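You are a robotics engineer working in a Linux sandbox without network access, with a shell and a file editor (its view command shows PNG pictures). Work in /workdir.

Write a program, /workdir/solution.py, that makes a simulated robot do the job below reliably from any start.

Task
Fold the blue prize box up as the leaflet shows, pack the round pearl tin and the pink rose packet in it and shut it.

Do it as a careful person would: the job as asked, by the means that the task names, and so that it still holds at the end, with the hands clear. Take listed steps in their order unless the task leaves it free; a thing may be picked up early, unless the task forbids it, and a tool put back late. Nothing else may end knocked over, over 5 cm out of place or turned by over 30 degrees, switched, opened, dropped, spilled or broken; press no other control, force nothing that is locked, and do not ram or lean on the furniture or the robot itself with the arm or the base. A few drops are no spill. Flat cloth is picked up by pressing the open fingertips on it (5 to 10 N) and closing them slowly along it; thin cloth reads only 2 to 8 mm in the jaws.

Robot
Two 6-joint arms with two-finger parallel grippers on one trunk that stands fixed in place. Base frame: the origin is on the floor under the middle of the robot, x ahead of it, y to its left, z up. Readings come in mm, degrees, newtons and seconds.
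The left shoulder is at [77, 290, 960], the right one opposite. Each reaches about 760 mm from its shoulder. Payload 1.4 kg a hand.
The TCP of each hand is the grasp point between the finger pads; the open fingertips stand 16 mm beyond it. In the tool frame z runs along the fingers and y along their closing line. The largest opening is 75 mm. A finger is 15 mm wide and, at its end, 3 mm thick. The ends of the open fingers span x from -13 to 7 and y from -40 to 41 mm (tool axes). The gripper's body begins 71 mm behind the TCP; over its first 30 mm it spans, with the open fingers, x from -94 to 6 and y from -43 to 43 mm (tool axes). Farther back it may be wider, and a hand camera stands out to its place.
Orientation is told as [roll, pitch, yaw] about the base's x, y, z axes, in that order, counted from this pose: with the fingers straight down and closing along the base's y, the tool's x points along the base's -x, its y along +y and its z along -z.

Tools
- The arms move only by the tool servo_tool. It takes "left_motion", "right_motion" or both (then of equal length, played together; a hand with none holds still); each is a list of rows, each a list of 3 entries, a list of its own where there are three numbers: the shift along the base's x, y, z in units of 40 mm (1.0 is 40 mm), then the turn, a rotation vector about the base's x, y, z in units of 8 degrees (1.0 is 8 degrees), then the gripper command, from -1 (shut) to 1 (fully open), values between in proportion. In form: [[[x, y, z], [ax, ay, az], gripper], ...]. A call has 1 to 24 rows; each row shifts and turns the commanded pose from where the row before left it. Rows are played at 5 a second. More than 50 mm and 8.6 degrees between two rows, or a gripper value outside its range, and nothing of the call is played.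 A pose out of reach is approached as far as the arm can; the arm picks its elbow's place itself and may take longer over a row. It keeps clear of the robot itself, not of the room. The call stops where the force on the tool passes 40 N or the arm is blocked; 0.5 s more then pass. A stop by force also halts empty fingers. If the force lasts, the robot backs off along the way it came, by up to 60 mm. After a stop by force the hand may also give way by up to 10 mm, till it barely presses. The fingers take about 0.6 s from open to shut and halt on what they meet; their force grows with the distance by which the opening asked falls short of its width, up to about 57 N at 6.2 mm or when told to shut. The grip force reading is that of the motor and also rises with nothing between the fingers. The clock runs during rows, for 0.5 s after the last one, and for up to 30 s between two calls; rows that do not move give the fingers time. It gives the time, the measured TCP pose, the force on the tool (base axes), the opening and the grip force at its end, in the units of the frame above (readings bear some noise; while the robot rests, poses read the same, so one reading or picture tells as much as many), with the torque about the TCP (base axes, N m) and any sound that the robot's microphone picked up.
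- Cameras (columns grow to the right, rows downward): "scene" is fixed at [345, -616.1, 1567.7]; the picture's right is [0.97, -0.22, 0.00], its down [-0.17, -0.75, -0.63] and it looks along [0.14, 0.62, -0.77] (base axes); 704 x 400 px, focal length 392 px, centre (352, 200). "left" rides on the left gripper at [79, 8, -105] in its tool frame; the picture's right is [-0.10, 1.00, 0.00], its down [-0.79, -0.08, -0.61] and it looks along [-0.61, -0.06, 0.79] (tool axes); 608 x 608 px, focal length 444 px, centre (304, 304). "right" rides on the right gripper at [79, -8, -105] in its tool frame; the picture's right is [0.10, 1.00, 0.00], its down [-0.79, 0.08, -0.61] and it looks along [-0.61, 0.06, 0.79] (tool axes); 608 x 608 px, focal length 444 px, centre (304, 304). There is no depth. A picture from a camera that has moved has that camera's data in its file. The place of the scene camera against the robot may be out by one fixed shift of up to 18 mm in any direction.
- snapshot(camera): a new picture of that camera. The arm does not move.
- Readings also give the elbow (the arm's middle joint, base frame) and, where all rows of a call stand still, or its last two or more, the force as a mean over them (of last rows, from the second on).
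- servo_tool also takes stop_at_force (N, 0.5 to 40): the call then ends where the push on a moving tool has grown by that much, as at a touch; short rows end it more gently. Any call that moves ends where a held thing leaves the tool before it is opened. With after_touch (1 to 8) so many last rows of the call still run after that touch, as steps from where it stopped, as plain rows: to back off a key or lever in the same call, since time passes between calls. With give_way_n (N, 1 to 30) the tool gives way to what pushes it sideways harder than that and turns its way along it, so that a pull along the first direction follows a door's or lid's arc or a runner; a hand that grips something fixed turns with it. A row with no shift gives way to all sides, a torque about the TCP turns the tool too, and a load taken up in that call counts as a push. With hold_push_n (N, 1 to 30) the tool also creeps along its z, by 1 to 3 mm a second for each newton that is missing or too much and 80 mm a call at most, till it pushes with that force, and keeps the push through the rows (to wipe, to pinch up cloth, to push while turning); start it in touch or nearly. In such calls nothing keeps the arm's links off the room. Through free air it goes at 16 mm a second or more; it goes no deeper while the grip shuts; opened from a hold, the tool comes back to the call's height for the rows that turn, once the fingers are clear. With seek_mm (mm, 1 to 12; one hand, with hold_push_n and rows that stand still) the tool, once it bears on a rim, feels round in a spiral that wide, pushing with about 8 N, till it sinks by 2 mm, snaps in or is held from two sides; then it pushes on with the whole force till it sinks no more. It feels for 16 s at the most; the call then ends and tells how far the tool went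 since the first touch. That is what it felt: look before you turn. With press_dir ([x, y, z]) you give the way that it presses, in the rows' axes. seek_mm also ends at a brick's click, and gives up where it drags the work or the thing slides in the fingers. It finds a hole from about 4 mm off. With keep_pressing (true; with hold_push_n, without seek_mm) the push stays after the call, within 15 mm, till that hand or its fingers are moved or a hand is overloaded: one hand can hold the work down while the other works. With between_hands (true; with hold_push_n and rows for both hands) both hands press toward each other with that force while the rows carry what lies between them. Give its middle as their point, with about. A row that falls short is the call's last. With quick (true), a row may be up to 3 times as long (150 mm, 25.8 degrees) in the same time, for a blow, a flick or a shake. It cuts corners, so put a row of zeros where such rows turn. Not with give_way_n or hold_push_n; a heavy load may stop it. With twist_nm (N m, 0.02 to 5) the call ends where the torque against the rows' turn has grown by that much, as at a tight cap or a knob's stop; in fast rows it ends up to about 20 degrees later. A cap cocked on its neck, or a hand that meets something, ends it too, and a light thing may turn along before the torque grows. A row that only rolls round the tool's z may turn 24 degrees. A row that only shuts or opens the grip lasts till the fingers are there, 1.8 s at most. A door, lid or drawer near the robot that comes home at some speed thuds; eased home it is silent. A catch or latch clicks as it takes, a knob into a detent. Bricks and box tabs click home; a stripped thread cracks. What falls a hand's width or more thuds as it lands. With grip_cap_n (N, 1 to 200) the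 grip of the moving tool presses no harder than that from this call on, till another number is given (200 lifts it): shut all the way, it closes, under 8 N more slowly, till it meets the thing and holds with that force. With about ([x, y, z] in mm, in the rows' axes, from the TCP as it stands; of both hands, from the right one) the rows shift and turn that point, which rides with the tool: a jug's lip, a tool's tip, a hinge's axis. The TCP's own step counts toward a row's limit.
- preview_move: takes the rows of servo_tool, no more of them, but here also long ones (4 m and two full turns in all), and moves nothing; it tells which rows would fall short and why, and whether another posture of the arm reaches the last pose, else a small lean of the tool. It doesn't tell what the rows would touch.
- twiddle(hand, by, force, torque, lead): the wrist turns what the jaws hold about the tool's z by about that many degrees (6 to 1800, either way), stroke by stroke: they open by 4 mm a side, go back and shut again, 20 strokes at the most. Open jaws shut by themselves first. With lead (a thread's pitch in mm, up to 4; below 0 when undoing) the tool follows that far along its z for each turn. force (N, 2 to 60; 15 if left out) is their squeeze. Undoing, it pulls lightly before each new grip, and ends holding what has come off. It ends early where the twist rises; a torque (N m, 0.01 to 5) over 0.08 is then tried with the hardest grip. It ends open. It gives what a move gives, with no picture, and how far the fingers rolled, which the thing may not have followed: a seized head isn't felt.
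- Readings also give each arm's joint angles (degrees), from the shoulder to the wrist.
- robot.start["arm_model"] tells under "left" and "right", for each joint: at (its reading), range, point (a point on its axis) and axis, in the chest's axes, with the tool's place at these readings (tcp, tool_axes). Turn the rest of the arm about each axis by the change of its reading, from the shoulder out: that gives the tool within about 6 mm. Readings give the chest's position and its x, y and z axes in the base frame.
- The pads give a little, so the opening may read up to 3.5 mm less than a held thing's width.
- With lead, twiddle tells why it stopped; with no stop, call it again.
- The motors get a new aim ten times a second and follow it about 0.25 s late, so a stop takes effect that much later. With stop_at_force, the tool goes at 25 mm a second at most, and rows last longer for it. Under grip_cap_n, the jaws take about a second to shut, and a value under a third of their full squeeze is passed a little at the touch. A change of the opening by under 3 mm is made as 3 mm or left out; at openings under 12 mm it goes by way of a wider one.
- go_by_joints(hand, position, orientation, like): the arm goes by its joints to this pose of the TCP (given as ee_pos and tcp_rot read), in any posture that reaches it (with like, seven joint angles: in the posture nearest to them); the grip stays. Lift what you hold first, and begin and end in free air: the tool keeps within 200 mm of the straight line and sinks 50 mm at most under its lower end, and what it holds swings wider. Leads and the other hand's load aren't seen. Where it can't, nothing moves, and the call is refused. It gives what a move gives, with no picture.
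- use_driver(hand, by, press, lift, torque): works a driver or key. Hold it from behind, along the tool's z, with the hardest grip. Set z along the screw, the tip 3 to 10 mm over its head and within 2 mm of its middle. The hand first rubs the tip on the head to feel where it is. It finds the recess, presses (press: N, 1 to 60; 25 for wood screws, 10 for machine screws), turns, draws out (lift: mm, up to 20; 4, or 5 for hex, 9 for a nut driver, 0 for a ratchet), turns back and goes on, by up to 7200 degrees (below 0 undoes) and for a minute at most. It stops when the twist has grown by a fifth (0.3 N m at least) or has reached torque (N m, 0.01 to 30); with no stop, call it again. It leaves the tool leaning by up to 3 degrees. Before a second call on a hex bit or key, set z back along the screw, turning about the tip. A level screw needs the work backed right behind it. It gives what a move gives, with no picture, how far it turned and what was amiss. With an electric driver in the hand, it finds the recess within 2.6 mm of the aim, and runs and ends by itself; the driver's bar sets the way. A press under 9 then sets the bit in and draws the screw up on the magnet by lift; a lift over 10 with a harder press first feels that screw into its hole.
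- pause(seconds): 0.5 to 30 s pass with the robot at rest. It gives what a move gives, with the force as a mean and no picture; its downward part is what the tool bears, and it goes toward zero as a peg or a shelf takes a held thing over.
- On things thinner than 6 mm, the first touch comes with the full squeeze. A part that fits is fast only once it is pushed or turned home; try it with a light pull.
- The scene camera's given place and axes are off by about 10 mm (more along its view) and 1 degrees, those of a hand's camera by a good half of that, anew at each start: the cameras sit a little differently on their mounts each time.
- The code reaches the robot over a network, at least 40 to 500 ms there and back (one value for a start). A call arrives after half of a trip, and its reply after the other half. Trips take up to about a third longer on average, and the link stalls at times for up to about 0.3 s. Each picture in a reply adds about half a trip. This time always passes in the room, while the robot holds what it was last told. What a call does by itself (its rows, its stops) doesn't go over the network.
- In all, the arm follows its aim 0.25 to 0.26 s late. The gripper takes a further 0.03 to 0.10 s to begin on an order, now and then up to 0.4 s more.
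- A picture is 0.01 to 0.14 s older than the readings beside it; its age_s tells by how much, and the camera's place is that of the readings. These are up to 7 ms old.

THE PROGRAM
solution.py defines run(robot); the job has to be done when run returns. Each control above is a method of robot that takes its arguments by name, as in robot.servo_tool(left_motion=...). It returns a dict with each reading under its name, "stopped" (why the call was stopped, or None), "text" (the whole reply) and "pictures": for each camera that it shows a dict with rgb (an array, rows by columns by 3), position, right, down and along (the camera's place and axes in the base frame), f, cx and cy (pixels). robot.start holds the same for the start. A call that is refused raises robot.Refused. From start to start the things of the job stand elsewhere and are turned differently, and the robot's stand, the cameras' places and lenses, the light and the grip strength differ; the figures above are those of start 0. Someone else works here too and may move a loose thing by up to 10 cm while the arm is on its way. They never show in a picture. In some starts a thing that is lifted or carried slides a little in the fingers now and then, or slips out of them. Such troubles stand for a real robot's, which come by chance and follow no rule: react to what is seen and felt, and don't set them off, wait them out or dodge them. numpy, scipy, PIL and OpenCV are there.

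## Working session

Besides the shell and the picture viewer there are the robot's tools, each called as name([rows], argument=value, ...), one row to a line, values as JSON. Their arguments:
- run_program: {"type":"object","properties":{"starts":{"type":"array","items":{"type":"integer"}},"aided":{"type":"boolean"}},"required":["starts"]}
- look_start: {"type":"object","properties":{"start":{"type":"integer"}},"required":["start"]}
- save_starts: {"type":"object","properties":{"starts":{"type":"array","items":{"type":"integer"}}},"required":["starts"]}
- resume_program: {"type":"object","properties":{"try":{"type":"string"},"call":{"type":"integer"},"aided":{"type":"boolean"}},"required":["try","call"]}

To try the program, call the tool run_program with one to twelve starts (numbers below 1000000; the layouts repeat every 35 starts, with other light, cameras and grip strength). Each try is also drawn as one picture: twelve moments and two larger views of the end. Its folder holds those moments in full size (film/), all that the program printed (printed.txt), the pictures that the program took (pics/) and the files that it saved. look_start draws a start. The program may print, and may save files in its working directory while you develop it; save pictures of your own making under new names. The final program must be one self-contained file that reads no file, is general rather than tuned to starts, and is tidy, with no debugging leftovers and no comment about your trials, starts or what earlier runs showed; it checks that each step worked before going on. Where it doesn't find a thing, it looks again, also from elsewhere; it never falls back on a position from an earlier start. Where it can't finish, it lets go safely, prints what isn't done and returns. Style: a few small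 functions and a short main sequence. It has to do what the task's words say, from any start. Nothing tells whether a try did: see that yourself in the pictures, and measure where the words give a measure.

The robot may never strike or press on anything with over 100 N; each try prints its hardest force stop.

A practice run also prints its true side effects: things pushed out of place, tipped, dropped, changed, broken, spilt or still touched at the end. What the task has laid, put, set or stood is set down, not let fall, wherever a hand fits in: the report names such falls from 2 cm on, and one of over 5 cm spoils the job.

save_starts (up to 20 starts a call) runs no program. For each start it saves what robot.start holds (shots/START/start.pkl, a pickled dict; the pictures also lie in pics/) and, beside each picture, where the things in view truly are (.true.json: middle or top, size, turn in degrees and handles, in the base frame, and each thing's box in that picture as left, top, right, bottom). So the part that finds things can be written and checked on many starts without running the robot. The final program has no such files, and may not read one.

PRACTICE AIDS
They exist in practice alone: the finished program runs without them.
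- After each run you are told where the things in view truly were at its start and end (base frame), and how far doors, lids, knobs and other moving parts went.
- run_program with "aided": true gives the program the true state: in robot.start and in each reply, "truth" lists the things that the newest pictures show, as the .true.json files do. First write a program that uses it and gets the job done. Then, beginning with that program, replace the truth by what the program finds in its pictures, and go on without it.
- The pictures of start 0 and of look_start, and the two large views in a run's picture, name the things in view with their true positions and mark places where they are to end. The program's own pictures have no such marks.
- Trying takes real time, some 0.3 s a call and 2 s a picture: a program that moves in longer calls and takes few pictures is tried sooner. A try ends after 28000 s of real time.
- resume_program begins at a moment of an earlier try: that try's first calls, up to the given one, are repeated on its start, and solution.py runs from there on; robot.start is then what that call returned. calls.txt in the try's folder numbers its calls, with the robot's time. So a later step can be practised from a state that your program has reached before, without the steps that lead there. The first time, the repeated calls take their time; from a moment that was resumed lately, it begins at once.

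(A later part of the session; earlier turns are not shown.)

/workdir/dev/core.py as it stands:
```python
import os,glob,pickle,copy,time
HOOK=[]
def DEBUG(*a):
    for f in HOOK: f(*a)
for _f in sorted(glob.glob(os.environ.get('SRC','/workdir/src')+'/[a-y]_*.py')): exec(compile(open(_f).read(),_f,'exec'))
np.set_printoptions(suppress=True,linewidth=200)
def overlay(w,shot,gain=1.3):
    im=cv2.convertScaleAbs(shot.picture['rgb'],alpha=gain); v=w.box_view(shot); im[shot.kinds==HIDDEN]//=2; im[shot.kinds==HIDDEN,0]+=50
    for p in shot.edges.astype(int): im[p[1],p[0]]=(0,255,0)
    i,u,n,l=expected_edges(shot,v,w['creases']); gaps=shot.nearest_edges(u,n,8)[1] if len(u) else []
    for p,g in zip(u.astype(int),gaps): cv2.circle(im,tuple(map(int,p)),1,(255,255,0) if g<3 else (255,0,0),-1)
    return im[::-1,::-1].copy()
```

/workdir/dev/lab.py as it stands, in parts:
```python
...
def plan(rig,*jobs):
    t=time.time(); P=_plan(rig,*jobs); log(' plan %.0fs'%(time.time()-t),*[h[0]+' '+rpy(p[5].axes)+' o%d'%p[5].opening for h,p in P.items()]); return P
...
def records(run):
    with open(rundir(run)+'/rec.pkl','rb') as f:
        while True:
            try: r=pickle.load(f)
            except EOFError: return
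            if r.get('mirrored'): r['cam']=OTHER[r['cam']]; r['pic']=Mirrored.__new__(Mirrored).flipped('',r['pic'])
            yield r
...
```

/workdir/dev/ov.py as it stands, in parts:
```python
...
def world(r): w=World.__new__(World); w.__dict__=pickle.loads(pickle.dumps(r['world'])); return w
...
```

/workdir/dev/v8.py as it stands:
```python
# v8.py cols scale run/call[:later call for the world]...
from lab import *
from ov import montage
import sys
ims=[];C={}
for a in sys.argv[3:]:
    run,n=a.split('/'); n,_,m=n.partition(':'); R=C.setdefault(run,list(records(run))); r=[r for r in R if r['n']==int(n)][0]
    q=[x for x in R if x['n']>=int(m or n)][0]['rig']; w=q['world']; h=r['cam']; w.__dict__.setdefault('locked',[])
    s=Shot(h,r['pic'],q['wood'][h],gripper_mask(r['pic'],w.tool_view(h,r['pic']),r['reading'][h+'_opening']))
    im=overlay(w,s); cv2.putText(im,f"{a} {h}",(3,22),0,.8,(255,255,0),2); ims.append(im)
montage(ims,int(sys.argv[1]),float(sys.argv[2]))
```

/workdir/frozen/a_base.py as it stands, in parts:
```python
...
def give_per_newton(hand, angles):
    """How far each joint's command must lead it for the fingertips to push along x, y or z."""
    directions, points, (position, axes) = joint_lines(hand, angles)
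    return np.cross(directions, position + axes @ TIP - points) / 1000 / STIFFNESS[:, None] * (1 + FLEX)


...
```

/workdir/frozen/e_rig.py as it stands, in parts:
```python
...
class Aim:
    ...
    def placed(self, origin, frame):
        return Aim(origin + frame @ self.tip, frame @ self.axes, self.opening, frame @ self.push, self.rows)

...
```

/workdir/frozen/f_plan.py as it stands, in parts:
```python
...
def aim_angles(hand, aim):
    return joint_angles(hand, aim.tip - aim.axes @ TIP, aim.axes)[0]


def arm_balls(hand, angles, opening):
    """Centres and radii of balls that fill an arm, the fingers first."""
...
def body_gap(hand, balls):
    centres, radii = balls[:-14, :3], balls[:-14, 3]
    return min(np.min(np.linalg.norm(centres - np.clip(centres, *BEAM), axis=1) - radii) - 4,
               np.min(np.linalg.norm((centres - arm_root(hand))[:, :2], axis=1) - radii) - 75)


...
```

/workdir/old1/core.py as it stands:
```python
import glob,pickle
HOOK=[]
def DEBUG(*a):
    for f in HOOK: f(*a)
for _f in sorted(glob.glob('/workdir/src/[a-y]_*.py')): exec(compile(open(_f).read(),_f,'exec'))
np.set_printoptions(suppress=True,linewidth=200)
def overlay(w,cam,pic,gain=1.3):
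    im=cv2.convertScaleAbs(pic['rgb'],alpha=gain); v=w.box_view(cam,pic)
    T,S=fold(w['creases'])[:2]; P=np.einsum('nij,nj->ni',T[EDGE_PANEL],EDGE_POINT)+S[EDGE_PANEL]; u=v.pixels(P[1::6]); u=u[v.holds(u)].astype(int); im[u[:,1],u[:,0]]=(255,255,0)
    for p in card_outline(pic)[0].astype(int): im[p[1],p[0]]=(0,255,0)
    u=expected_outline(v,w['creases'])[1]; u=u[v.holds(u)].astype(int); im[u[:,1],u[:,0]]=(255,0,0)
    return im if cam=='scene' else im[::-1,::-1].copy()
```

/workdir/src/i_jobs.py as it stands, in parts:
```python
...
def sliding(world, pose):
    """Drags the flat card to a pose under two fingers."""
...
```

```bash
cd /workdir; for s in 1 2; do V='^ glance\|^ *?' bash dev/L 075_start$s | tail -n +5; done; for s in 0 8; do  V='^ glance\|^ *?\|^ plan' bash dev/L 075_start$s | tail -n +7; done
```

```text
gift 18 tin 1.07 (453,227,0) e(0,-4,-3)
gift 18 packet 0.86 (445,-507,-40) e(-8,-6,1)
== 19 putting the pearl tin aside t=29  plan 3s l lean(-0,-0) yaw 19 o75
gift 22 tin 0.86 (454,225,0) e(1,-6,-3)
gift 25 tin 0.78 (459,293,0) e(0,-4,-3)
look 29 0.98 (382,-82,-29) e(-1,-4,-0.5)
== 29 moving the box t=48  plan 7s l lean(-0,20) yaw 90 o0 r lean(-0,-20) yaw -58 o0
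 ! 35 ['stopped in row 10 (right hand): the force on the tool passed its limit at 40 N (the readings are from after the stop); the commanded pose is now the measured one']
look 40 0.98 (384,-72,-28) e(-3,-4,-1.2)
== 40 moving the box t=71  plan 5s l lean(-0,20) yaw 90 o0 r lean(-0,-20) yaw 90 o0
 ! 46 ['stopped in row 14 (right hand): the force on the tool passed its limit at 40 N (the readings are from after the stop); the commanded pose is now the measured one']
look 51 0.99 (385,-50,-23) e(-3,-5,-0.5)
== 51 moving the box t=93  plan 4s l lean(-0,20) yaw 90 o0 r lean(-0,-20) yaw -28 o0
look 61 0.99 (404,12,-5) e(-3,-5,-0.7)
== 61 moving the box t=114  plan 5s l lean(-0,20) yaw -90 o0 r lean(-0,-20) yaw 90 o0
look 69 0.99 (403,13,-3) e(-2,-5,-1.0)
== 69 moving the box t=128  plan 4s l lean(-0,20) yaw -90 o0 r lean(-0,-20) yaw 90 o0
look 77 0.99 (402,13,-3) e(-2,-5,-0.6)
FAILED moving the box did not come off
77 x=404 y=18 yaw=-2
real 175 s
look 21 0.57 (463,-108,-3) e(-7,-2,-0.5)
look 24 0.59 (466,-107,-4) e(-4,-1,-0.8)
look 27 0.69 (464,-110,-3) e(-6,-4,-0.5)
look 30 0.62 (465,-104,-4) e(-5,2,-0.9)
look 33 0.60 (467,-108,-4) e(-3,-2,-1.2)
look 36 0.69 (464,-111,-4) e(-6,-5,-0.6)
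gift 36 tin 0.87 (589,221,0) e(-32,-16,-8)
gift 36 packet 0.78 (636,-393,-23) e(-28,0,-1)
== 37 moving the box t=69  plan 5s l lean(-0,20) yaw 58 o0 r lean(-0,-20) yaw 58 o0
look 48 0.64 (386,10,-0) e(-21,0,1.5)
look 51 0.55 (403,9,-2) e(-4,-1,-0.5)
look 54 0.69 (390,10,-1) e(-17,0,1.0)
table 266 [-584 324] 604
== 54 far side t=105  plan 4s r lean(-9,-10) yaw 92 o75 l lean(-0,30) yaw -0 o0
look 74 0.58 (388,7,-1) e(-11,-2,-0.6) FS=12
look 77 0.51 (388,11,-0) e(-11,2,-0.4) FS=13
look 80 0.58 (380,10,1) e(-19,1,0.6) FS=5
FAILED the box is not to be made out
80 FS=16 x=399 y=9
real 186 s
== 19 moving the box t=33 look 28 0.95 (406,14,6) e(-2,6,1.0)
== 28 moving the box t=49 look 38 0.93 (395,17,3) e(-1,6,1.0)
table 334 [-472 452] 684
== 38 far side t=75 look 58 0.92 (394,16,3) e(-1,4,1.8) FS=15
== 58 far side t=112 look 78 0.92 (393,19,3) e(-2,6,0.9) FS=80
== 78 near side t=154 look 97 0.89 (393,19,3) e(-2,7,1.2) NS=83
== 97 far front ear t=194 look 113 0.94 (387,18,3) e(-2,6,1.2) FFE=87/86
== 113 near front ear t=228 look 125 0.93 (378,-23,-10) e(-1,7,0.9) NFE=10/11
== 125 near front ear t=251 == 125 moving the box t=251 look 133 0.94 (394,9,-2) e(-0,6,1.4)
look 146 0.93 (395,-30,-15) e(-0,7,1.3) NFE=32/32
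== 146 near front ear t=292 == 146 moving the box t=292 look 154 0.98 (395,12,-2) e(-2,7,1.3)
look 168 0.88 (391,11,-3) e(-1,7,1.3) NFE=94/91
== 168 far back ear t=344 look 184 0.94 (388,12,-3) e(-2,7,1.1) FBE=86/86 NFE=94/91
== 184 near back ear t=376 look 199 0.89 (377,15,-3) e(-2,6,1.3) NBE=88/89
== 199 front t=406  ! 217 ['stopped in row 4 (left hand): the held thing left the tool; the commanded pose is now the measured one']
look 224 0.88 (380,42,-12) e(-2,7,1.5) front=50/52 rim=50/38 inner=54/64 FFE=88/85 NFE=91/86
== 224 front t=455 == 224 moving the box t=455 look 232 0.97 (395,18,-4) e(-2,7,1.4) rim=50/38 inner=55/64 NFE=90/86
 ! 242 ['stopped in row 5 (left hand): the held thing left the tool; the commanded pose is now the measured one']
 ! 244 ['stopped in row 4 (left hand): the held thing left the tool; the commanded pose is now the measured one']
 ! 247 ['stopped in row 8 (right hand): the arm was blocked; the commanded pose is now the measured one']
look 251 0.87 (393,17,-3) e(-3,8,1.6) front=85/52 rim=71/39 inner=101/68 FFE=89/86 NS=93 NBE=87/72
look 259 0.84 (397,15,-4) e(1,6,1.1) front=89/52 rim=81/39 inner=98/68 FFE=90/86 NBE=86/72
== 259 moving the box t=531 look 265 0.84 (396,15,-4) e(0,6,1.1) front=89/52 rim=81/39 inner=98/68 FFE=90/86 FBE=89/86 NBE=84/72
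== 265 moving the box t=539 look 271 0.86 (394,16,-4) e(-2,7,1.4) front=89/52 rim=81/39 inner=98/68 FFE=90/86 FBE=89/86 NBE=81/72
== 271 moving the box t=549 look 277 0.86 (394,16,-3) e(-2,7,1.5) front=89/52 rim=81/39 inner=98/68 FFE=90/86 FBE=90/86 NBE=78/72
== 277 moving the box t=557 look 283 0.86 (396,15,-4) e(-0,6,1.2) front=89/52 rim=81/39 inner=98/68 FFE=90/86 FBE=90/86 NBE=76/72
== 283 moving the box t=565 look 289 0.86 (397,15,-4) e(1,6,1.1) front=89/52 rim=81/39 inner=98/68 FFE=90/86 FBE=91/86
FAILED moving the box did not come off
289 front=52 rim=39 inner=68 FS=80 FFE=86 FBE=86 NS=80 NFE=88 NBE=72 x=396 y=9 yaw=-5
real 737 s
gift 21 packet 0.79 (588,-528,-10) e(-10,-7,-1)
== 22 putting the pearl tin aside t=40 gift 25 tin 0.72 (445,141,0) e(-1,0,61)
gift 28 tin 0.72 (526,249,0) e(-1,1,61)
look 32 0.99 (489,-118,0) e(-3,-4,-0.9)
== 32 moving the box t=60 look 43 0.93 (405,7,0) e(-2,-2,-0.9)
== 43 moving the box t=88 look 51 0.95 (391,14,0) e(-3,-3,-0.7)
table 334 [-632 296] 696
== 51 far side t=109 look 73 0.91 (394,17,0) e(-4,-3,-1.0) FS=16
== 73 far side t=149 look 93 0.92 (395,16,-1) e(-2,-3,-0.6) FS=81
== 93 near side t=193 look 112 0.89 (395,15,-0) e(-3,-4,-1.0) NS=83
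== 112 far front ear t=237 look 128 0.95 (388,16,-1) e(-3,-4,-0.6) FFE=85/85
== 128 near front ear t=271 look 137 0.94 (366,10,-1) e(-2,-3,-0.5)
== 137 near front ear t=292 == 137 moving the box t=292 look 145 0.98 (393,14,-1) e(-4,-4,-0.4)
look 157 0.92 (383,-15,-13) e(-2,-3,-0.8) NFE=14/15
== 157 near front ear t=337 == 157 moving the box t=337 look 165 0.97 (390,3,-6) e(-3,-3,-1.1)
look 179 0.93 (380,1,-7) e(-3,-3,-0.9) NFE=94/92
== 179 far back ear t=386 look 195 0.94 (372,3,-7) e(-3,-3,-1.0) FBE=86/86
== 195 near back ear t=420 look 211 0.90 (358,9,-7) e(-2,-3,-1.1) NBE=90/93
== 211 front t=453 == 211 moving the box t=453 look 221 0.97 (358,9,-7) e(-2,-3,-0.7)
== 221 moving the box t=477 look 231 0.97 (360,10,-7) e(-2,-3,-0.7)
== 231 moving the box t=501 look 241 0.97 (361,10,-7) e(-2,-3,-0.7)
== 241 moving the box t=524 look 251 0.97 (361,10,-6) e(-2,-3,-1.1)
== 251 moving the box t=548 look 261 0.97 (360,11,-5) e(-2,-3,-1.0)
FAILED moving the box did not come off
261 FS=79 FFE=84 FBE=86 NS=80 NFE=92 NBE=93 x=362 y=14 yaw=-4
real 730 s
```

```bash
cd /workdir; bash dev/L 075_start0 199,251 | grep -v '^ *?' | cut -c1-130; echo; grep -v '^ *?' runs/075_start7/log.txt | awk '/folding the front/{f=1} f&&/^look/{print;exit} f' | sed 's/ x([^)]*)//' | cut -c1-130
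```

```text
#### runs/075_start0
look 199 0.89 (377,15,-3) e(-2,6,1.3) NBE=88/89
== 199 front t=406  plan 2s l lean(-10,29) yaw 5 o0 r lean(-8,-20) yaw 93 o40
 glance 203 0.92 3103 (-0.2,0.7,0.0) (0.1,0.9,-0.0)
204 . 5 m(-0,-3,-4) d(-3,-11,0.2) l(-4,170,8) r(-97,-48,31) front=4 x=375 y=0 tilt=3
205 . 6 m(1,1,-7) d(-5,-19,-1.1) l(-3,159,14) r(-100,-52,19) front=10 rim=6 inner=5 NS=91 x=373 y=-9 tilt=8
206 . 7 m(-2,0,-6) d(-9,-21,-2.5) l(-0,156,20) r(-105,-52,11) o 2.4 x=370 yaw=-9
207 . 8 m(3,-1,-3) d(-9,-22,-2.6) l(-5,144,44) r(-105,-52,11) o 2.4 front=16 rim=15 inner=14
208 . 9 m(9,1,1) d(-9,-21,-2.6) l(-11,120,64) r(-104,-52,11) o 2.4 front=26 rim=35
209 . 10 m(4,3,2) d(-8,-21,-2.6) l(-7,94,84) r(-104,-52,11) o 2.4 front=55 rim=26 inner=7
210 . 11 m(-6,7,-6) d(-8,-21,-2.6) l(2,70,97) r(-104,-52,11) o 2.4 front=72
211 . 12 m(-4,5,-4) d(-8,-22,-2.4) l(0,77,81) r(-101,-53,17) o 2.4 front=84 rim=23 FFE=88 tilt=3
212 . 13 m(-4,3,-2) d(-8,-22,-2.2) l(-1,63,77) r(-101,-53,18) o 2.4 front=91 rim=28 FFE=94
213 . 14 m(-4,2,-4) d(-8,-22,-2.1) l(-1,54,65) r(-101,-53,18) o 2.4 rim=40 inner=14 FFE=96
214 . 15 m(-2,-2,-1) d(-7,-22,-2.1) l(-2,51,49) r(-100,-53,18) o 2.4 rim=60 inner=22 FS=84
215 . 16 m(-2,0,-2) d(-7,-21,-2.0) l(-3,50,43) r(-100,-53,19) o 2.4 rim=70 inner=33 FS=87
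216 . 17 m(4,-2,3) d(-8,-21,-1.8) l(-10,47,22) r(-100,-53,19) o 2.4 inner=65 FFE=92 yaw=-7
 ! 217 ['stopped in row 4 (left hand): the held thing left the tool; the commanded pose is now the measured one']
217 . 18 m(6,-3,3) d(-7,-21,-2.1) l(-10,55,17) r(-100,-53,19) inner=87 tilt=1
218 . 18 m(4,-0,3) d(-9,-19,-1.5) l(-10,54,18) r(-101,-52,18) o 2.4
219 . 20 m(6,-1,3) d(-6,-18,-0.6) l(-11,63,17) o 10.0 r(-98,-52,18) o 2.4 inner=111 FS=88 FFE=90 x=373 y=-7 tilt=3
220 . 23 m(10,-5,8) d(-2,-16,0.8) l(-13,70,6) r(-93,-52,17) o 2.4 rim=67 y=-2 yaw=-4
221 . 27 m(3,5,2) d(-2,-16,0.8) l(-7,59,83) r(-92,-34,85) front=82 rim=38 inner=82 back=-2 FS=86 NS=86 NFE=88 x=377 y=7 tilt=8
look 224 0.88 (380,42,-12) e(-2,7,1.5) front=50/52 rim=50/38 inner=54/64 FFE=88/85 NFE=91/86
== 224 front t=455 == 224 moving the box t=455  plan 5s l lean(-0,20) yaw -90 o0 r lean(-0,-20) yaw 90 o0
 glance 228 0.88 2739 (0.5,0.1,-0.0) (0.7,0.1,0.1)
229 . 7 m(-0,2,-0) l(-7,-10,85) r(60,-255,84) front=50 inner=64 back=0 FS=79 FFE=85 NS=80 NFE=86 x=397 y=11 tilt=0
look 232 0.97 (395,18,-4) e(-2,7,1.4) rim=50/38 inner=55/64 NFE=90/86
 plan 1s l lean(-10,35) yaw 6 o75 r lean(-0,-30) yaw 90 o40
 glance 236 0.83 3149 (-0.3,0.6,-0.0) (-0.2,0.7,-0.0)
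237 . 4 m(-3,3,0) d(-2,-0,0.9) l(-0,70,47) r(-96,-37,14) o 2.4 NS=92 NFE=90 x=391 tilt=3
238 . 5 m(-3,4,1) d(-4,0,1.2) l(-2,64,52) r(-97,-37,13) o 2.4 front=64
239 . 6 m(-3,2,1) d(-5,1,1.3) l(-3,59,54) r(-98,-36,13) o 2.4 front=74 inner=61 FFE=91
240 . 7 m(-4,0,2) d(-5,1,1.3) l(-3,53,55) r(-98,-36,13) o 2.4 front=86 rim=35 inner=59 FFE=103
241 . 9 m(9,2,1) d(-4,-0,1.0) l(-14,59,40) r(-98,-37,13) o 2.4 front=90 rim=33 inner=70 FS=81 FFE=93 yaw=-6
 ! 242 ['stopped in row 5 (left hand): the held thing left the tool; the commanded pose is now the measured one']
242 . 10 m(10,-1,-8) d(-3,-2,-0.0) l(-13,64,32) r(-97,-36,15) o 2.4 front=88 rim=36 inner=91 FS=84 FFE=89 NFE=91 tilt=1
243 . 10 m(10,-0,4) d(-1,-2,-0.0) l(-11,63,21) r(-95,-37,16) o 2.4 rim=43 inner=94 NS=90 x=393 y=9
 ! 244 ['stopped in row 4 (left hand): the held thing left the tool; the commanded pose is now the measured one']
244 . 11 m(8,1,3) d(-2,-2,-0.2) l(-10,69,17) r(-96,-37,15) o 2.4 rim=52 inner=104 FS=87
245 . 11 m(8,2,2) d(-0,-3,-0.2) l(-8,66,18) r(-94,-38,14) o 2.4 front=90 FFE=91 NS=92 x=395 y=6 tilt=3
246 . 13 m(9,-0,2) d(2,-5,-0.3) l(-6,73,19) o 9.6 r(-92,-40,14) o 2.4 rim=62 inner=117 x=397
 ! 247 ['stopped in row 8 (right hand): the arm was blocked; the commanded pose is now the measured one']
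247 . 16 m(4,-2,6) d(4,-4,0.2) l(-1,77,8) r(-90,-39,14) o 2.4 inner=114 y=9
look 251 0.87 (393,17,-3) e(-3,8,1.6) front=85/52 rim=71/39 inner=101/68 FFE=89/86 NS=93 NBE=87/72
 plan 0s l lean(-0,10) yaw 90 o0

== 170 folding the front t=372
 plan 2s l lean(-10,29) yaw 5 o0 r lean(-8,-20) yaw 93 o40
 glance 174 0.92 3060 (-0.7,0.6,0.1) (-0.4,0.5,0.0)
175 . 5 m(6,-1,1) d(-1,-8,-0.1) l(-6,172,3) r(-95,-43,29) y=8 tilt=3
176 . 6 m(3,4,-2) d(-2,-13,-0.9) l(-2,163,9) r(-97,-46,18) front=11 rim=6 inner=6 NS=83 y=2 tilt=1
177 . 7 m(1,4,-1) d(-3,-13,-1.8) l(1,161,15) r(-98,-45,16) rim=8 inner=7 x=376 yaw=-2
178 . 8 m(2,5,-1) d(-3,-13,-1.8) l(0,147,42) r(-98,-45,16) front=26 rim=11 inner=10
179 . 9 m(2,2,3) d(-3,-13,-1.9) l(-0,128,63) r(-98,-44,17) front=43
180 . 10 m(4,2,6) d(-2,-12,-1.8) l(-3,105,80) r(-97,-44,17) front=62 rim=8 inner=7
181 . 11 m(-4,2,-1) d(-2,-12,-1.8) l(5,83,92) r(-97,-44,17) front=79
182 . 12 m(-7,3,-4) d(-3,-12,-1.8) l(7,89,80) r(-96,-44,17) front=90 rim=6 inner=5 FFE=90 NS=91
183 . 13 m(-6,-1,-2) d(-3,-12,-1.8) l(6,77,77) r(-96,-44,17) rim=16 inner=12 FFE=92 NFE=94
184 . 14 m(-6,1,-3) d(-3,-13,-1.8) l(6,64,64) r(-95,-45,17) rim=38 FFE=96 NFE=98
185 . 15 m(-5,2,0) d(-2,-13,-1.8) l(5,56,47) r(-95,-45,17) rim=60 inner=20 FS=84 NFE=94
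186 . 16 m(-2,-0,5) d(-2,-13,-1.8) l(2,59,36) r(-95,-45,17) rim=97 inner=18 FS=90 FFE=91 NFE=90
187 . 17 m(5,0,5) d(-3,-12,-1.7) l(-6,54,20) r(-96,-44,17) inner=38
   ! 188 ['stopped in row 4 (right hand): the held thing left the tool; the commanded pose is now the measured one']
188 . 18 m(6,-1,4) d(-3,-13,-2.0) l(-7,60,17) r(-96,-45,17) inner=60 FFE=90
189 . 18 m(7,0,3) d(-3,-12,-1.5) l(-7,60,17) r(-95,-45,17)
   ! 190 ['heard: click, click']
190 . 20 m(9,-1,2) d(-1,-11,-0.6) l(-9,70,18) o 10.5 r(-93,-45,17) rim=79 inner=101 y=5 yaw=-0
191 . 23 m(9,-4,6) d(-1,-8,1.1) l(-11,76,8) r(-92,-45,17) rim=82 inner=99 NS=90 y=10 yaw=2
192 . 27 m(0,2,-1) d(-1,-8,1.1) l(-2,68,86) r(-91,-36,84)
look 195 0.94 (381,13,2) e(5,3,0.1) front=88/90 rim=68/82 inner=107/97 FS=92 FFE=90/90 NS=89
```

```bash
cd /workdir; cat > dev/S <<'EOF'
#!/bin/bash
# S run 'pattern' [nth]: the lines of one step
grep -v '^ *?\|^ glance' /workdir/runs/$1/log.txt | awk -v p="$2" -v n=${3:-1} '/^==/&&$0~p{k++} k==n{print} k==n&&/^look/{exit}' | sed 's/ x([^)]*)//; s/ o 2.[0-9]//; s/; the commanded.*//; s/^[0-9]* \. //' | cut -c1-130
EOF
for r in 075_start4 075_start6 075_start9 070_start15 070_start22; do echo "## $r"; bash dev/S $r 'the front t' | awk 'NR==2||NR>10'; done
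```

```text
## 075_start4
 plan 2s l lean(-10,29) yaw 5 o0 r lean(-8,-20) yaw 93 o40
13 m(3,-0,1) d(-9,-13,-1.6) l(-10,73,74) r(-101,-45,17) rim=15 inner=12 FFE=93
14 m(3,1,-1) d(-9,-13,-1.5) l(-10,61,62) r(-101,-45,17) rim=35 FFE=97 NFE=91
15 m(3,1,1) d(-8,-13,-1.6) l(-9,55,47) r(-100,-45,17) rim=61 FS=82 FFE=103
16 m(2,4,-3) d(-9,-12,-1.5) l(-9,53,43) r(-101,-45,17) rim=68 inner=21 FS=85
17 m(-1,1,-0) d(-9,-12,-1.4) l(-7,50,25) r(-101,-45,17) rim=71 inner=59 FS=87 FFE=93 NFE=90
18 m(-0,2,2) d(-9,-12,-1.4) l(-7,56,18) r(-101,-45,17) inner=85 FFE=91
20 m(1,1,2) d(-8,-12,-1.1) l(-8,65,19) o 9.9 r(-100,-46,17) rim=69 inner=111
23 m(-1,-3,5) d(-10,-11,0.4) l(-10,71,9) r(-102,-47,16) y=12 yaw=1
27 m(-3,3,1) d(-10,-11,0.4) l(-8,63,84) r(-91,-35,86) front=52 rim=39 inner=64 FS=80 FFE=85 NS=80 NFE=87 x=389 y=10
look 227 0.71 (378,6,-0) e(-11,-4,-1.1) front=52/52 rim=44/39 inner=60/64 FFE=87/85
## 075_start6
 plan 2s l lean(-10,29) yaw 5 o0 r lean(-8,-20) yaw 93 o40
13 m(-3,-0,-2) d(-3,-13,-1.7) l(2,72,77) r(-96,-45,20) rim=15 inner=12
14 m(-2,3,-2) d(-3,-13,-1.7) l(1,59,63) r(-95,-45,20) rim=40 FFE=96
15 m(-1,2,-2) d(-2,-13,-1.7) l(1,52,50) r(-94,-45,20) rim=53 inner=22 FS=82
16 m(-2,3,-1) d(-2,-13,-1.7) l(1,53,41) r(-95,-45,20) rim=69 inner=32 FS=86
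17 m(6,0,6) d(-3,-12,-1.6) l(-7,50,19) r(-95,-45,20) front=88 inner=68 FFE=90
18 m(7,-1,5) d(-3,-12,-1.6) l(-8,58,15) r(-95,-45,20) rim=73 inner=86 FS=88
20 m(8,-1,3) d(-3,-12,-1.1) l(-9,65,17) o 9.9 r(-95,-46,20) front=90 rim=70 inner=110
23 m(7,-5,6) d(-3,-10,0.4) l(-11,72,8) r(-94,-46,19) y=3 yaw=-3
27 m(1,5,1) d(-3,-10,0.4) l(-4,61,84) r(-86,-33,90) front=81 rim=40 inner=83 NS=87 y=12 tilt=9
look 191 0.96 (372,47,-14) e(-9,5,0.2) front=49/52 rim=50/39 inner=55/63 FFE=88/85
## 075_start9
 plan 3s l lean(-10,29) yaw 5 o0 r lean(-7,-30) yaw 95 o40
13 m(1,-1,2) d(-6,-11,-1.7) l(-4,72,73) r(-98,-43,16) rim=21 inner=12 FFE=93
14 m(1,1,3) d(-5,-10,-1.7) l(-5,59,58) r(-98,-43,17) rim=45 FFE=98
15 m(4,-2,2) d(-3,-13,-2.0) l(-4,54,46) r(-96,-44,17) rim=66 inner=14 FS=84 FFE=102
16 m(2,1,-1) d(-5,-11,-1.7) l(-5,53,42) r(-97,-43,17) rim=70 inner=29 FS=87
17 m(-2,-1,2) d(-6,-10,-1.6) l(-3,50,22) r(-99,-43,17) inner=64 FFE=92
   ! 275 ['stopped in row 4 (right hand): the held thing left the tool
18 m(-1,-3,3) d(-6,-12,-1.9) l(-2,57,17) r(-99,-44,16) inner=87
18 m(-1,0,2) d(-6,-10,-1.4) l(-3,56,18) r(-98,-43,17)
20 m(1,-2,1) d(-6,-10,-0.8) l(-5,65,19) o 10.1 r(-98,-44,17) inner=111 FFE=90
23 m(3,-8,6) d(-8,-9,0.7) l(-12,73,8) r(-99,-46,16) x=387 y=6 yaw=1
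27 m(1,4,2) d(-8,-9,0.7) l(-10,58,83) r(-93,-34,83) front=81 rim=44 inner=79 NS=87 y=12 tilt=9
look 282 0.96 (374,47,-10) e(2,1,0.4) front=48/52 rim=52/39 inner=57/63 FFE=87/83
## 070_start15
 plan 4s l lean(-10,29) yaw 5 o0 r lean(-7,-30) yaw 95 o40
13 m(2,-1,-1) d(-6,-7,-1.0) l(-7,76,76) r(-98,-41,19) rim=14 inner=11 FFE=92
14 m(4,2,-2) d(-6,-7,-1.1) l(-8,62,62) r(-98,-41,19) rim=38 FFE=96
15 m(4,2,-2) d(-5,-7,-1.1) l(-8,55,50) r(-97,-41,19) rim=54 inner=22 FS=82
   ! 186 ['stopped in row 8 (left hand): the held thing left the tool
16 m(4,1,-2) d(-4,-9,-1.5) l(-7,55,42) r(-97,-42,19) rim=76 inner=28 FS=87 FFE=93
16 m(4,2,1) d(-4,-8,-1.2) l(-7,55,40) r(-96,-41,19) inner=33 x=390
17 m(5,2,6) d(-5,-8,-1.1) l(-9,50,19) r(-97,-41,19) rim=98 inner=37 FS=90 FFE=91
18 m(5,2,4) d(-5,-7,-1.1) l(-8,57,16) r(-97,-41,19) inner=57
   ! 190 ['heard: click, click']
20 m(4,-1,3) d(-5,-8,-0.9) l(-8,67,18) o 10.3 r(-97,-41,19) rim=80 inner=101
23 m(5,-3,8) d(-7,-6,0.4) l(-12,71,6) r(-98,-42,18) rim=82 inner=99 FFE=90 y=0 yaw=-2
27 m(-0,-1,1) d(-7,-6,0.4) l(-7,67,84) r(-94,-36,84) x=386
look 195 0.95 (374,6,-1) e(-12,5,0.9) front=89/90 rim=66/81 inner=107/98 FS=92 FFE=90/90 NS=91
## 070_start22
 plan 2s l lean(-10,29) yaw 5 o0 r lean(-8,-20) yaw 93 o40
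13 m(-5,0,-2) d(-5,-12,-1.2) l(1,76,77) r(-98,-45,17) front=91 rim=13 inner=11 FFE=92
14 m(-3,-1,-5) d(-5,-13,-1.2) l(0,66,65) r(-97,-46,17) rim=30 inner=13 FFE=96 NFE=94
15 m(0,-2,-1) d(-3,-14,-1.4) l(-2,60,49) r(-96,-47,18) rim=59 FS=81 FFE=104
16 m(-2,4,-1) d(-5,-12,-1.2) l(-2,56,42) r(-97,-46,18) rim=82 inner=11 FS=89 FFE=106 NFE=90
17 m(-1,3,-12) d(-5,-13,-1.2) l(-3,51,36) r(-98,-46,18) rim=90 inner=14 FS=92 FFE=103 NFE=94
17 m(0,2,-11) d(-4,-14,-1.4) l(-3,50,36) r(-96,-46,18) inner=16
17 m(-1,3,-11) d(-5,-13,-1.3) l(-2,51,35) r(-97,-46,17) inner=18
18 m(4,1,1) d(-4,-13,-1.2) l(-7,60,19) r(-97,-46,18) rim=98 inner=57 FS=90 FFE=90 NFE=90
20 m(6,1,-1) d(-3,-14,-1.3) l(-8,66,21) o 9.9 r(-95,-47,17) rim=71 inner=109 FS=88
   ! 252 ['heard: click, click']
23 m(9,-4,10) d(-4,-9,1.4) l(-15,76,4) r(-95,-47,16) rim=83 inner=98 x=379 y=9 yaw=-1
   ! 253 ['stopped in row 4 (left hand): the held thing left the tool
27 m(6,-3,81) d(-4,-9,1.4) l(-13,74,4) o 10.9 r(-95,-45,18)
27 m(1,-4,1) d(-4,-9,1.4) l(-8,75,84) r(-93,-32,85)
look 257 0.95 (367,15,0) e(-13,7,1.0) front=88/90 rim=69/83 inner=104/96 FS=91 FFE=90/90 NS=91
```

```bash
cd /workdir; for s in 4 6 7 9; do V='^ glance\|^ *?\|^ plan\|^gift\|held thing' bash dev/L 075_start$s | tail -n +5 | sed 's/ e([^)]*)//; s/ t=[0-9]*//g; s/look [0-9]* //; s/moving the box/mv/g' | cut -c1-100 | awk '/front 0|front  *!/&&s!=7{n++} n<2' s=$s | tr '\n' ' ' | sed 's/== /\n/g' | paste -sd'|' ; echo; done; bash dev/S 075_start0 'near front ear' 1;  bash dev/S 075_start0 'near front ear' 3; bash dev/S 075_start8 'near front ear' 1
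```

```text
|22 putting the pearl tin aside 0.99 (320,-59,1) |32 mv 0.99 (384,9,0) table 178 [-564 344] 572 |40 far side 0.95 (383,7,0) |53 far side 0.95 (381,10,-1) FS=16 |73 near side 0.91 (382,12,-1) FS=19 NS=12 |95 far side 0.94 (382,11,-1) FS=80 |115 near side 0.77 (382,11,-1) NS=81 |135 far front ear 0.95 (374,10,-1) FFE=85/85 |151 near front ear 0.93 (369,10,-1) NFE=86/87 |165 far back ear |165 mv 0.98 (392,14,-1) 0.93 (391,15,-1) FFE=81/80 FBE=86/85 |189 near back ear 0.92 (390,16,-1) NBE=89/90 |203 front 0.71 (378,6,-0) front=52/52 rim=44/39 inner=60/64 FFE=87/85 

|19 putting the rose packet aside 0.99 (419,38,-23) |29 mv 0.99 (403,14,-6) |39 mv 0.99 (398,15,-2) table 274 [-476 448] 656 |47 far side 0.93 (397,16,-2) FS=16 |67 far side 0.95 (397,15,-2) FS=81 |87 near side 0.85 (397,14,-2) NS=81 |107 far front ear 0.96 (392,14,-3) FFE=85/85 |123 near front ear 0.93 (391,13,-4) NFE=87/86 |137 far back ear 0.94 (388,15,-4) FBE=87/87 |153 near back ear 0.91 (389,16,-3) NBE=86/86 |167 front 0.96 (372,47,-14) front=49/52 rim=50/39 inner=55/63 FFE=88/85 |191 front |191 mv 0.96 (396,15,-3) rim=49/39 inner=54/62 FFE=88/85 0.70 (394,6,-3) front=79/52 rim=74/40 inner=101/65 FFE=89/85 NFE=90/86 0.70 (394,5,-3) front=89/52 rim=81/40 inner=98/65 FFE=90/85 NFE=90/86 |224 mv 0.75 (397,4,-4) front=89/52 rim=81/40 inner=98/65 FFE=90/85 FBE=89/86 NFE=90/86 |230 mv 0.72 (394,5,-3) front=89/52 rim=81/40 inner=98/65 FFE=90/85 FBE=90/86 NFE=90/86 |236 mv 0.78 (397,4,-4) front=89/52 rim=81/40 inner=98/65 FFE=90/85 FBE=90/86 NFE=90/86 |242 mv 0.74 (398,3,-4) front=89/52 rim=81/40 inner=98/65 FFE=90/85 FBE=90/86 NFE=90/86 |248 mv 0.70 (398,3,-4) front=89/52 rim=81/40 inner=98/65 FFE=90/85 FBE=91/86 NFE=90/86 FAILED mv did not come off 254 front=52 rim=40 inner=65 FS=80 FFE=85 FBE=86 NS=80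 NFE=86 NBE=85 x=403 yaw=-4 real 653 s 

|31 mv 0.99 (408,19,3) |40 mv 0.99 (396,15,2) table 290 [-448 476] 668 |50 far side 0.94 (395,16,1) FS=16 |71 far side 0.94 (395,16,1) FS=81 |91 near side 0.84 (396,16,2) NS=82 |110 far front ear 0.96 (393,15,1) FFE=86/86 |126 near front ear 0.93 (392,14,1) NFE=89/89 |140 far back ear 0.94 (387,14,1) FBE=89/88 |156 near back ear 0.92 (383,15,2) NBE=89/89 |170 front  ! 190 ['heard: click, click'] 0.94 (381,13,2) front=88/90 rim=68/82 inner=107/97 FS=92 FFE=90/90 NS=89 |195 mv 0.94 (391,81,-0) |203 far wing 0.93 (392,82,-0) FW=12/11 |214 far wing 0.91 (394,82,-1) FW=103/102 |237 near wing 0.68 (393,81,-0) NW=99/97 |259 back 0.77 (391,81,-0) back=15/15 |268 flap 0.94 (391,81,-0) flap=69/70 |287 back 0.91 (391,84,0) back=44/44 lid=12/13 |305 packing the pearl tin 0.93 (391,85,0) FW=106/102 |316 packing the rose packet 0.91 (392,85,0) FW=106/102 |328 lid 0.94 (393,86,0) back=87 lid=91/93 flap=87/86 FW=106/101 DONE 354 front=90 rim=81 inner=98 back=88 lid=93 flap=86 FS=89 FFE=90 FBE=90 FW=101 NS=89 NFE=90 NBE=89 N real 1068 s 

|28 mv 0.99 (418,16,-8) |36 mv 0.99 (409,14,-4) |44 mv 0.99 (405,13,-1) table 238 [-400 528] 596 |52 far side 0.94 (404,12,-1) |71 far side 0.94 (404,12,-1) |90 far side 0.94 (404,12,-1) FS=4 |108 far side 0.94 (403,13,-2) FS=16 |130 near side 0.92 (404,15,-1) FS=20 NS=12 |153 far side 0.95 (404,15,-2) FS=80 |174 near side 0.86 (405,14,-1) NS=80 |195 far front ear 0.95 (402,12,-1) FFE=83/83 |211 near front ear 0.95 (400,12,-1) NFE=86/86 |225 far back ear 0.94 (398,12,-1) FBE=87/86 |241 near back ear 0.92 (398,15,0) NBE=85/84 |255 front 0.96 (374,47,-10) front=48/52 rim=52/39 inner=57/63 FFE=87/83 |282 front |282 mv 0.82 (400,20,-3) rim=47/39 inner=59/63 FFE=88/82  ! 305 ['stopped in row 8 (left hand): the arm was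 blocked; the commanded pose is now the measured o 0.76 (398,21,-4) inner=65/68 NBE=83/72 

== 113 folding the near front ear t=228
 plan 2s l lean(-0,15) yaw 29 o0 r lean(-7,-30) yaw 95 o40
4 m(-5,-2,-3) d(-10,-10,-0.5) l(-96,104,39) r(-104,-59,11) NS=94 NFE=25 x=380 y=5 tilt=10
5 m(17,-14,-1) d(-9,-12,-0.2) l(-98,98,38) r(-103,-62,10) NS=96 y=3 tilt=12
5 m(17,-14,-1) d(-10,-14,-0.4) l(-98,97,37) r(-104,-63,9)
5 m(16,-14,-1) d(-12,-15,-1.0) l(-98,96,37) r(-106,-63,8) front=-2 rim=2 NS=98 x=377 y=0 yaw=0 tilt=14
look 125 0.93 (378,-23,-10) e(-1,7,0.9) NFE=10/11
== 146 folding the near front ear t=292
== 146 moving the box t=292
 plan 5s l lean(-0,20) yaw 58 o0 r lean(-0,-20) yaw 90 o0
7 m(-1,5,-5) l(-72,148,90) r(33,-176,87) NS=80 NFE=32 x=397 y=5 yaw=-3 tilt=0
look 154 0.98 (395,12,-2) e(-2,7,1.3)
== 128 folding the near front ear t=271
 plan 2s l lean(-0,15) yaw 29 o0 r lean(-7,-30) yaw 95 o40
4 m(-33,-3,-5) d(-20,-7,0.8) l(-81,105,40) r(-113,-58,7) NS=99 x=367 y=12 tilt=14
look 137 0.94 (366,10,-1) e(-2,-3,-0.5)
```

```bash
cd /workdir/dev; sed -n '34,37p;46,47p' ../runs/075_start1/calls.txt | cut -c1-250; ls ../runs/075_start1/film; python - <<'EOF'
from lab import *
import lab,sys; lab.LOG=sys.stdout
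for n in (29,40,61):
    r=[r for r in records('075_start1') if r['n']>n][0]; g=Rig.__new__(Rig); g.__dict__.update(r['rig']); g.reading=r['reading']; g.objection=lambda *a:''
    P=plan(g,*sliding(g.world,g.place)); print(r['n'],r['reading']['right_joint angles'],r['reading']['right_wrist_force'])
    for a in P['right'][6:10]:
        a=a.placed(*g.world.box()); q=aim_angles('right',a); print(a.tip.round(),q.round(),(give_per_newton('right',q)@a.push).round(1),round(body_gap('right',arm_balls('right',q,0))))
EOF
```

```text
34 59.3 s snapshot
35 62.2 s servo_tool
36 64.2 s servo_tool
37 69.8 s servo_tool
46 85.0 s servo_tool
47 87.0 s servo_tool
00_0s.png
01_11s.png
02_25s.png
03_39s.png
04_52s.png
05_64s.png
06_70s.png
07_87s.png
08_102s.png
09_115s.png
10_133s.png
11_141s.png
 plan 2s l lean(-0,20) yaw 90 o0 r lean(-0,-20) yaw -58 o0
33 [-22.6, -10.2, 0.0, 151.4, 36.1, 70.4, 69.4] [1.9, -0.9, 0.0]
[ 251. -272.  752.] [-23.  13. 159.   6.  70.  67.] [ 0.   0.6  0.3 -0.3  3.1 -0.2] 35
[ 321. -245.  752.] [-10.  20. 146.   7.  71.  80.] [ 0.1  0.5 -0.3 -2.6  1.7  0.5] 105
[ 395. -204.  752.] [ -0.  29. 130.  11.  73.  91.] [ 0.1  0.8 -0.1 -2.3  2.   0.5] 178
[ 395. -204.  752.] [ -0.  29. 130.  11.  73.  91.] [0. 0. 0. 0. 0. 0.] 178
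 plan 2s l lean(-0,20) yaw 90 o0 r lean(-0,-20) yaw 90 o0
44 [4.9, -14.0, 0.0, 147.3, 34.6, 72.7, -53.4] [1.5, -0.5, -0.5]
[ 258. -266.  752.] [  5.   4. 157.   8.  73. -55.] [-0.   0.7  0.6  0.8  0.5  0. ] 33
[ 324. -242.  752.] [  9.  16. 141.  10.  74. -51.] [ 0.1  0.5 -0.3 -3.5 -0.3 -0.5] 99
[ 394. -205.  752.] [ 13.  28. 123.  16.  75. -47.] [ 0.1  0.8 -0.1 -3.4 -0.1 -0.5] 169
[ 394. -205.  752.] [ 13.  28. 123.  16.  75. -47.] [0. 0. 0. 0. 0. 0.] 169
 plan 3s l lean(-0,20) yaw -90 o0 r lean(-0,-20) yaw 90 o0
64 [12.6, 14.5, 0.0, 119.0, 38.2, 70.5, -70.2] [-0.3, 0.1, 1.5]
[ 365. -215.  752.] [ 12.  25. 126.  23.  71. -72.] [0.  1.1 0.7 0.4 0.6 0. ] 163
[ 369. -215.  752.] [ 12.  26. 125.  23.  71. -72.] [-0.1  0.7 -0.2 -4.   1.1 -0.8] 167
[ 378. -215.  752.] [ 12.  27. 123.  24.  71. -73.] [-0.1  0.7 -0.2 -4.   1.1 -0.8] 175
[ 378. -215.  752.] [ 12.  27. 123.  24.  71. -73.] [0. 0. 0. 0. 0. 0.] 175
```

View /workdir/runs/075_start1/film.png

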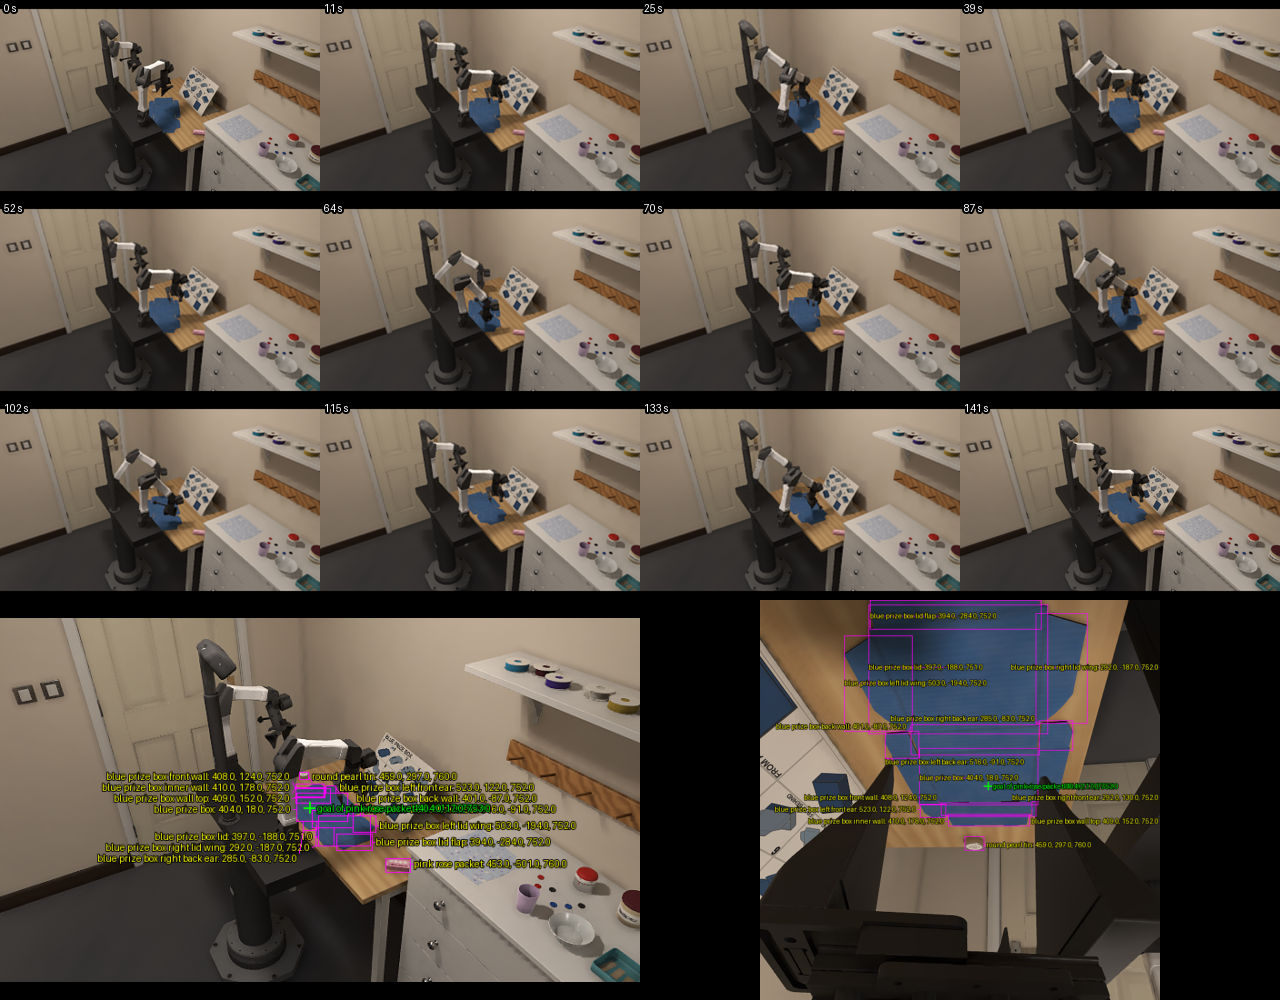

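```bash
cd /workdir/dev; for k in 1 3 4; do bash S 075_start9 'far side' $k | head -11; done; bash S 075_start4 'far side' 1; bash S 075_start4 'far side' 2 | head -9; python v8.py 2 0.8 075_start2/20:40 075_start2/21:40 075_start2/73:76 075_start2/74:76
```

```text
== 52 folding the far side t=83
 plan 8s r lean(-9,-20) yaw 93 o75 l lean(-0,30) yaw -56 o0
3 m(-1,2,-2) r(-102,-32,10) l(102,12,6)
4 m(0,3,2) r(-102,-33,14) l(102,12,6)
5 m(0,2,2) r(-101,-32,23) l(102,12,6) FS=3 tilt=3
6 m(0,3,2) r(-100,-33,35) l(102,12,6) back=2 FS=6 tilt=6
7 m(0,3,2) r(-98,-33,48) l(102,12,6) FS=9 NS=2 x=403 tilt=9
8 m(1,2,1) r(-95,-32,65) l(102,12,6) back=4 FS=13 tilt=13
9 m(-37,-19,-19) r(-47,-11,114) l(101,12,6) back=0 FS=0 NS=1 tilt=0
look 71 0.94 (404,12,-1) e(3,1,0.9)
== 90 folding the far side t=132
 plan 5s r lean(-9,-20) yaw 93 o75 l lean(-0,30) yaw 27 o0
3 m(-0,1,-2) r(-102,-31,10) l(104,11,6)
4 m(-0,1,2) r(-102,-31,14) l(103,11,6)
5 m(0,2,1) r(-102,-32,24) l(103,11,6) FS=4 tilt=4
6 m(0,1,2) r(-101,-31,35) l(103,11,6) FS=6 tilt=6
7 m(-0,2,1) r(-99,-32,49) l(103,11,6) back=3 FS=10 NS=2 x=403 tilt=10
8 m(0,2,2) r(-96,-32,64) l(103,11,6) FS=13 tilt=13
9 m(-0,2,-0) r(-85,-32,96) l(103,11,6) back=6 FS=21 NS=4 x=408 tilt=21
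10 m(-31,-12,-9) r(-31,-18,147) l(103,11,6) back=0 FS=2 NS=1 x=401 tilt=2
look 108 0.94 (404,12,-1) e(3,2,0.2) FS=4
== 108 folding the far side t=159
 plan 5s r lean(-9,-20) yaw 93 o75 l lean(-0,30) yaw 27 o0
3 m(-1,3,-1) r(-102,-33,9) l(104,13,6)
4 m(-0,3,1) r(-101,-33,16) l(105,13,6) FS=3
5 m(-0,3,1) r(-101,-33,24) l(105,13,6) FS=5 tilt=5
6 m(-0,3,1) r(-99,-33,37) l(105,13,6) back=2 FS=8 tilt=9
7 m(-1,3,0) r(-97,-33,49) l(105,13,6) FS=12 x=403 tilt=12
8 m(-1,3,1) r(-93,-33,64) l(105,13,6) back=4 FS=15 x=405 tilt=15
9 m(-3,3,-2) r(-81,-33,97) l(105,13,6) back=6 FS=23 NS=4 x=409 tilt=24
10 m(-1,1,3) r(-59,-31,135) l(104,13,6) back=10 FS=34 x=417 tilt=35
11 m(-0,-3,3) r(-29,-27,170) l(104,13,7) back=13 FS=45 x=429 tilt=46
== 40 folding the far side t=71
 plan 5s r lean(-9,-10) yaw 92 o75 l lean(-0,30) yaw -0 o0
3 m(-2,6,-2) r(-101,-36,9) l(102,16,0)
4 m(-1,6,-0) r(-100,-36,16) l(102,16,0) tilt=2
5 m(-1,6,1) r(-100,-36,23) l(102,16,0) FS=3
6 m(-1,6,1) r(-98,-36,35) l(102,16,0) back=2 FS=6 tilt=6
7 m(-33,-19,-16) r(-65,-11,65) l(102,16,1) back=0 FS=0 tilt=0
look 53 0.95 (383,7,0) e(-10,-5,-0.8)
== 53 folding the far side t=95
 plan 4s r lean(-9,-10) yaw 92 o75 l lean(-0,30) yaw -0 o0
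3 m(-2,5,-2) r(-100,-35,9) l(101,14,0)
4 m(-0,6,0) r(-100,-36,16) l(101,13,1) tilt=2
5 m(-1,6,1) r(-99,-36,23) l(101,14,1) FS=3
6 m(-1,6,0) r(-97,-36,36) l(101,14,1) back=2 FS=7 tilt=7
7 m(-0,6,1) r(-96,-36,48) l(101,13,1) FS=10 NS=2 tilt=10
8 m(-0,5,1) r(-93,-35,63) l(101,14,0) FS=13 x=396 tilt=13
9 m(0,3,2) r(-83,-33,93) l(101,14,1) back=6 lid=2 FS=21 NS=4 x=400 tilt=21
```

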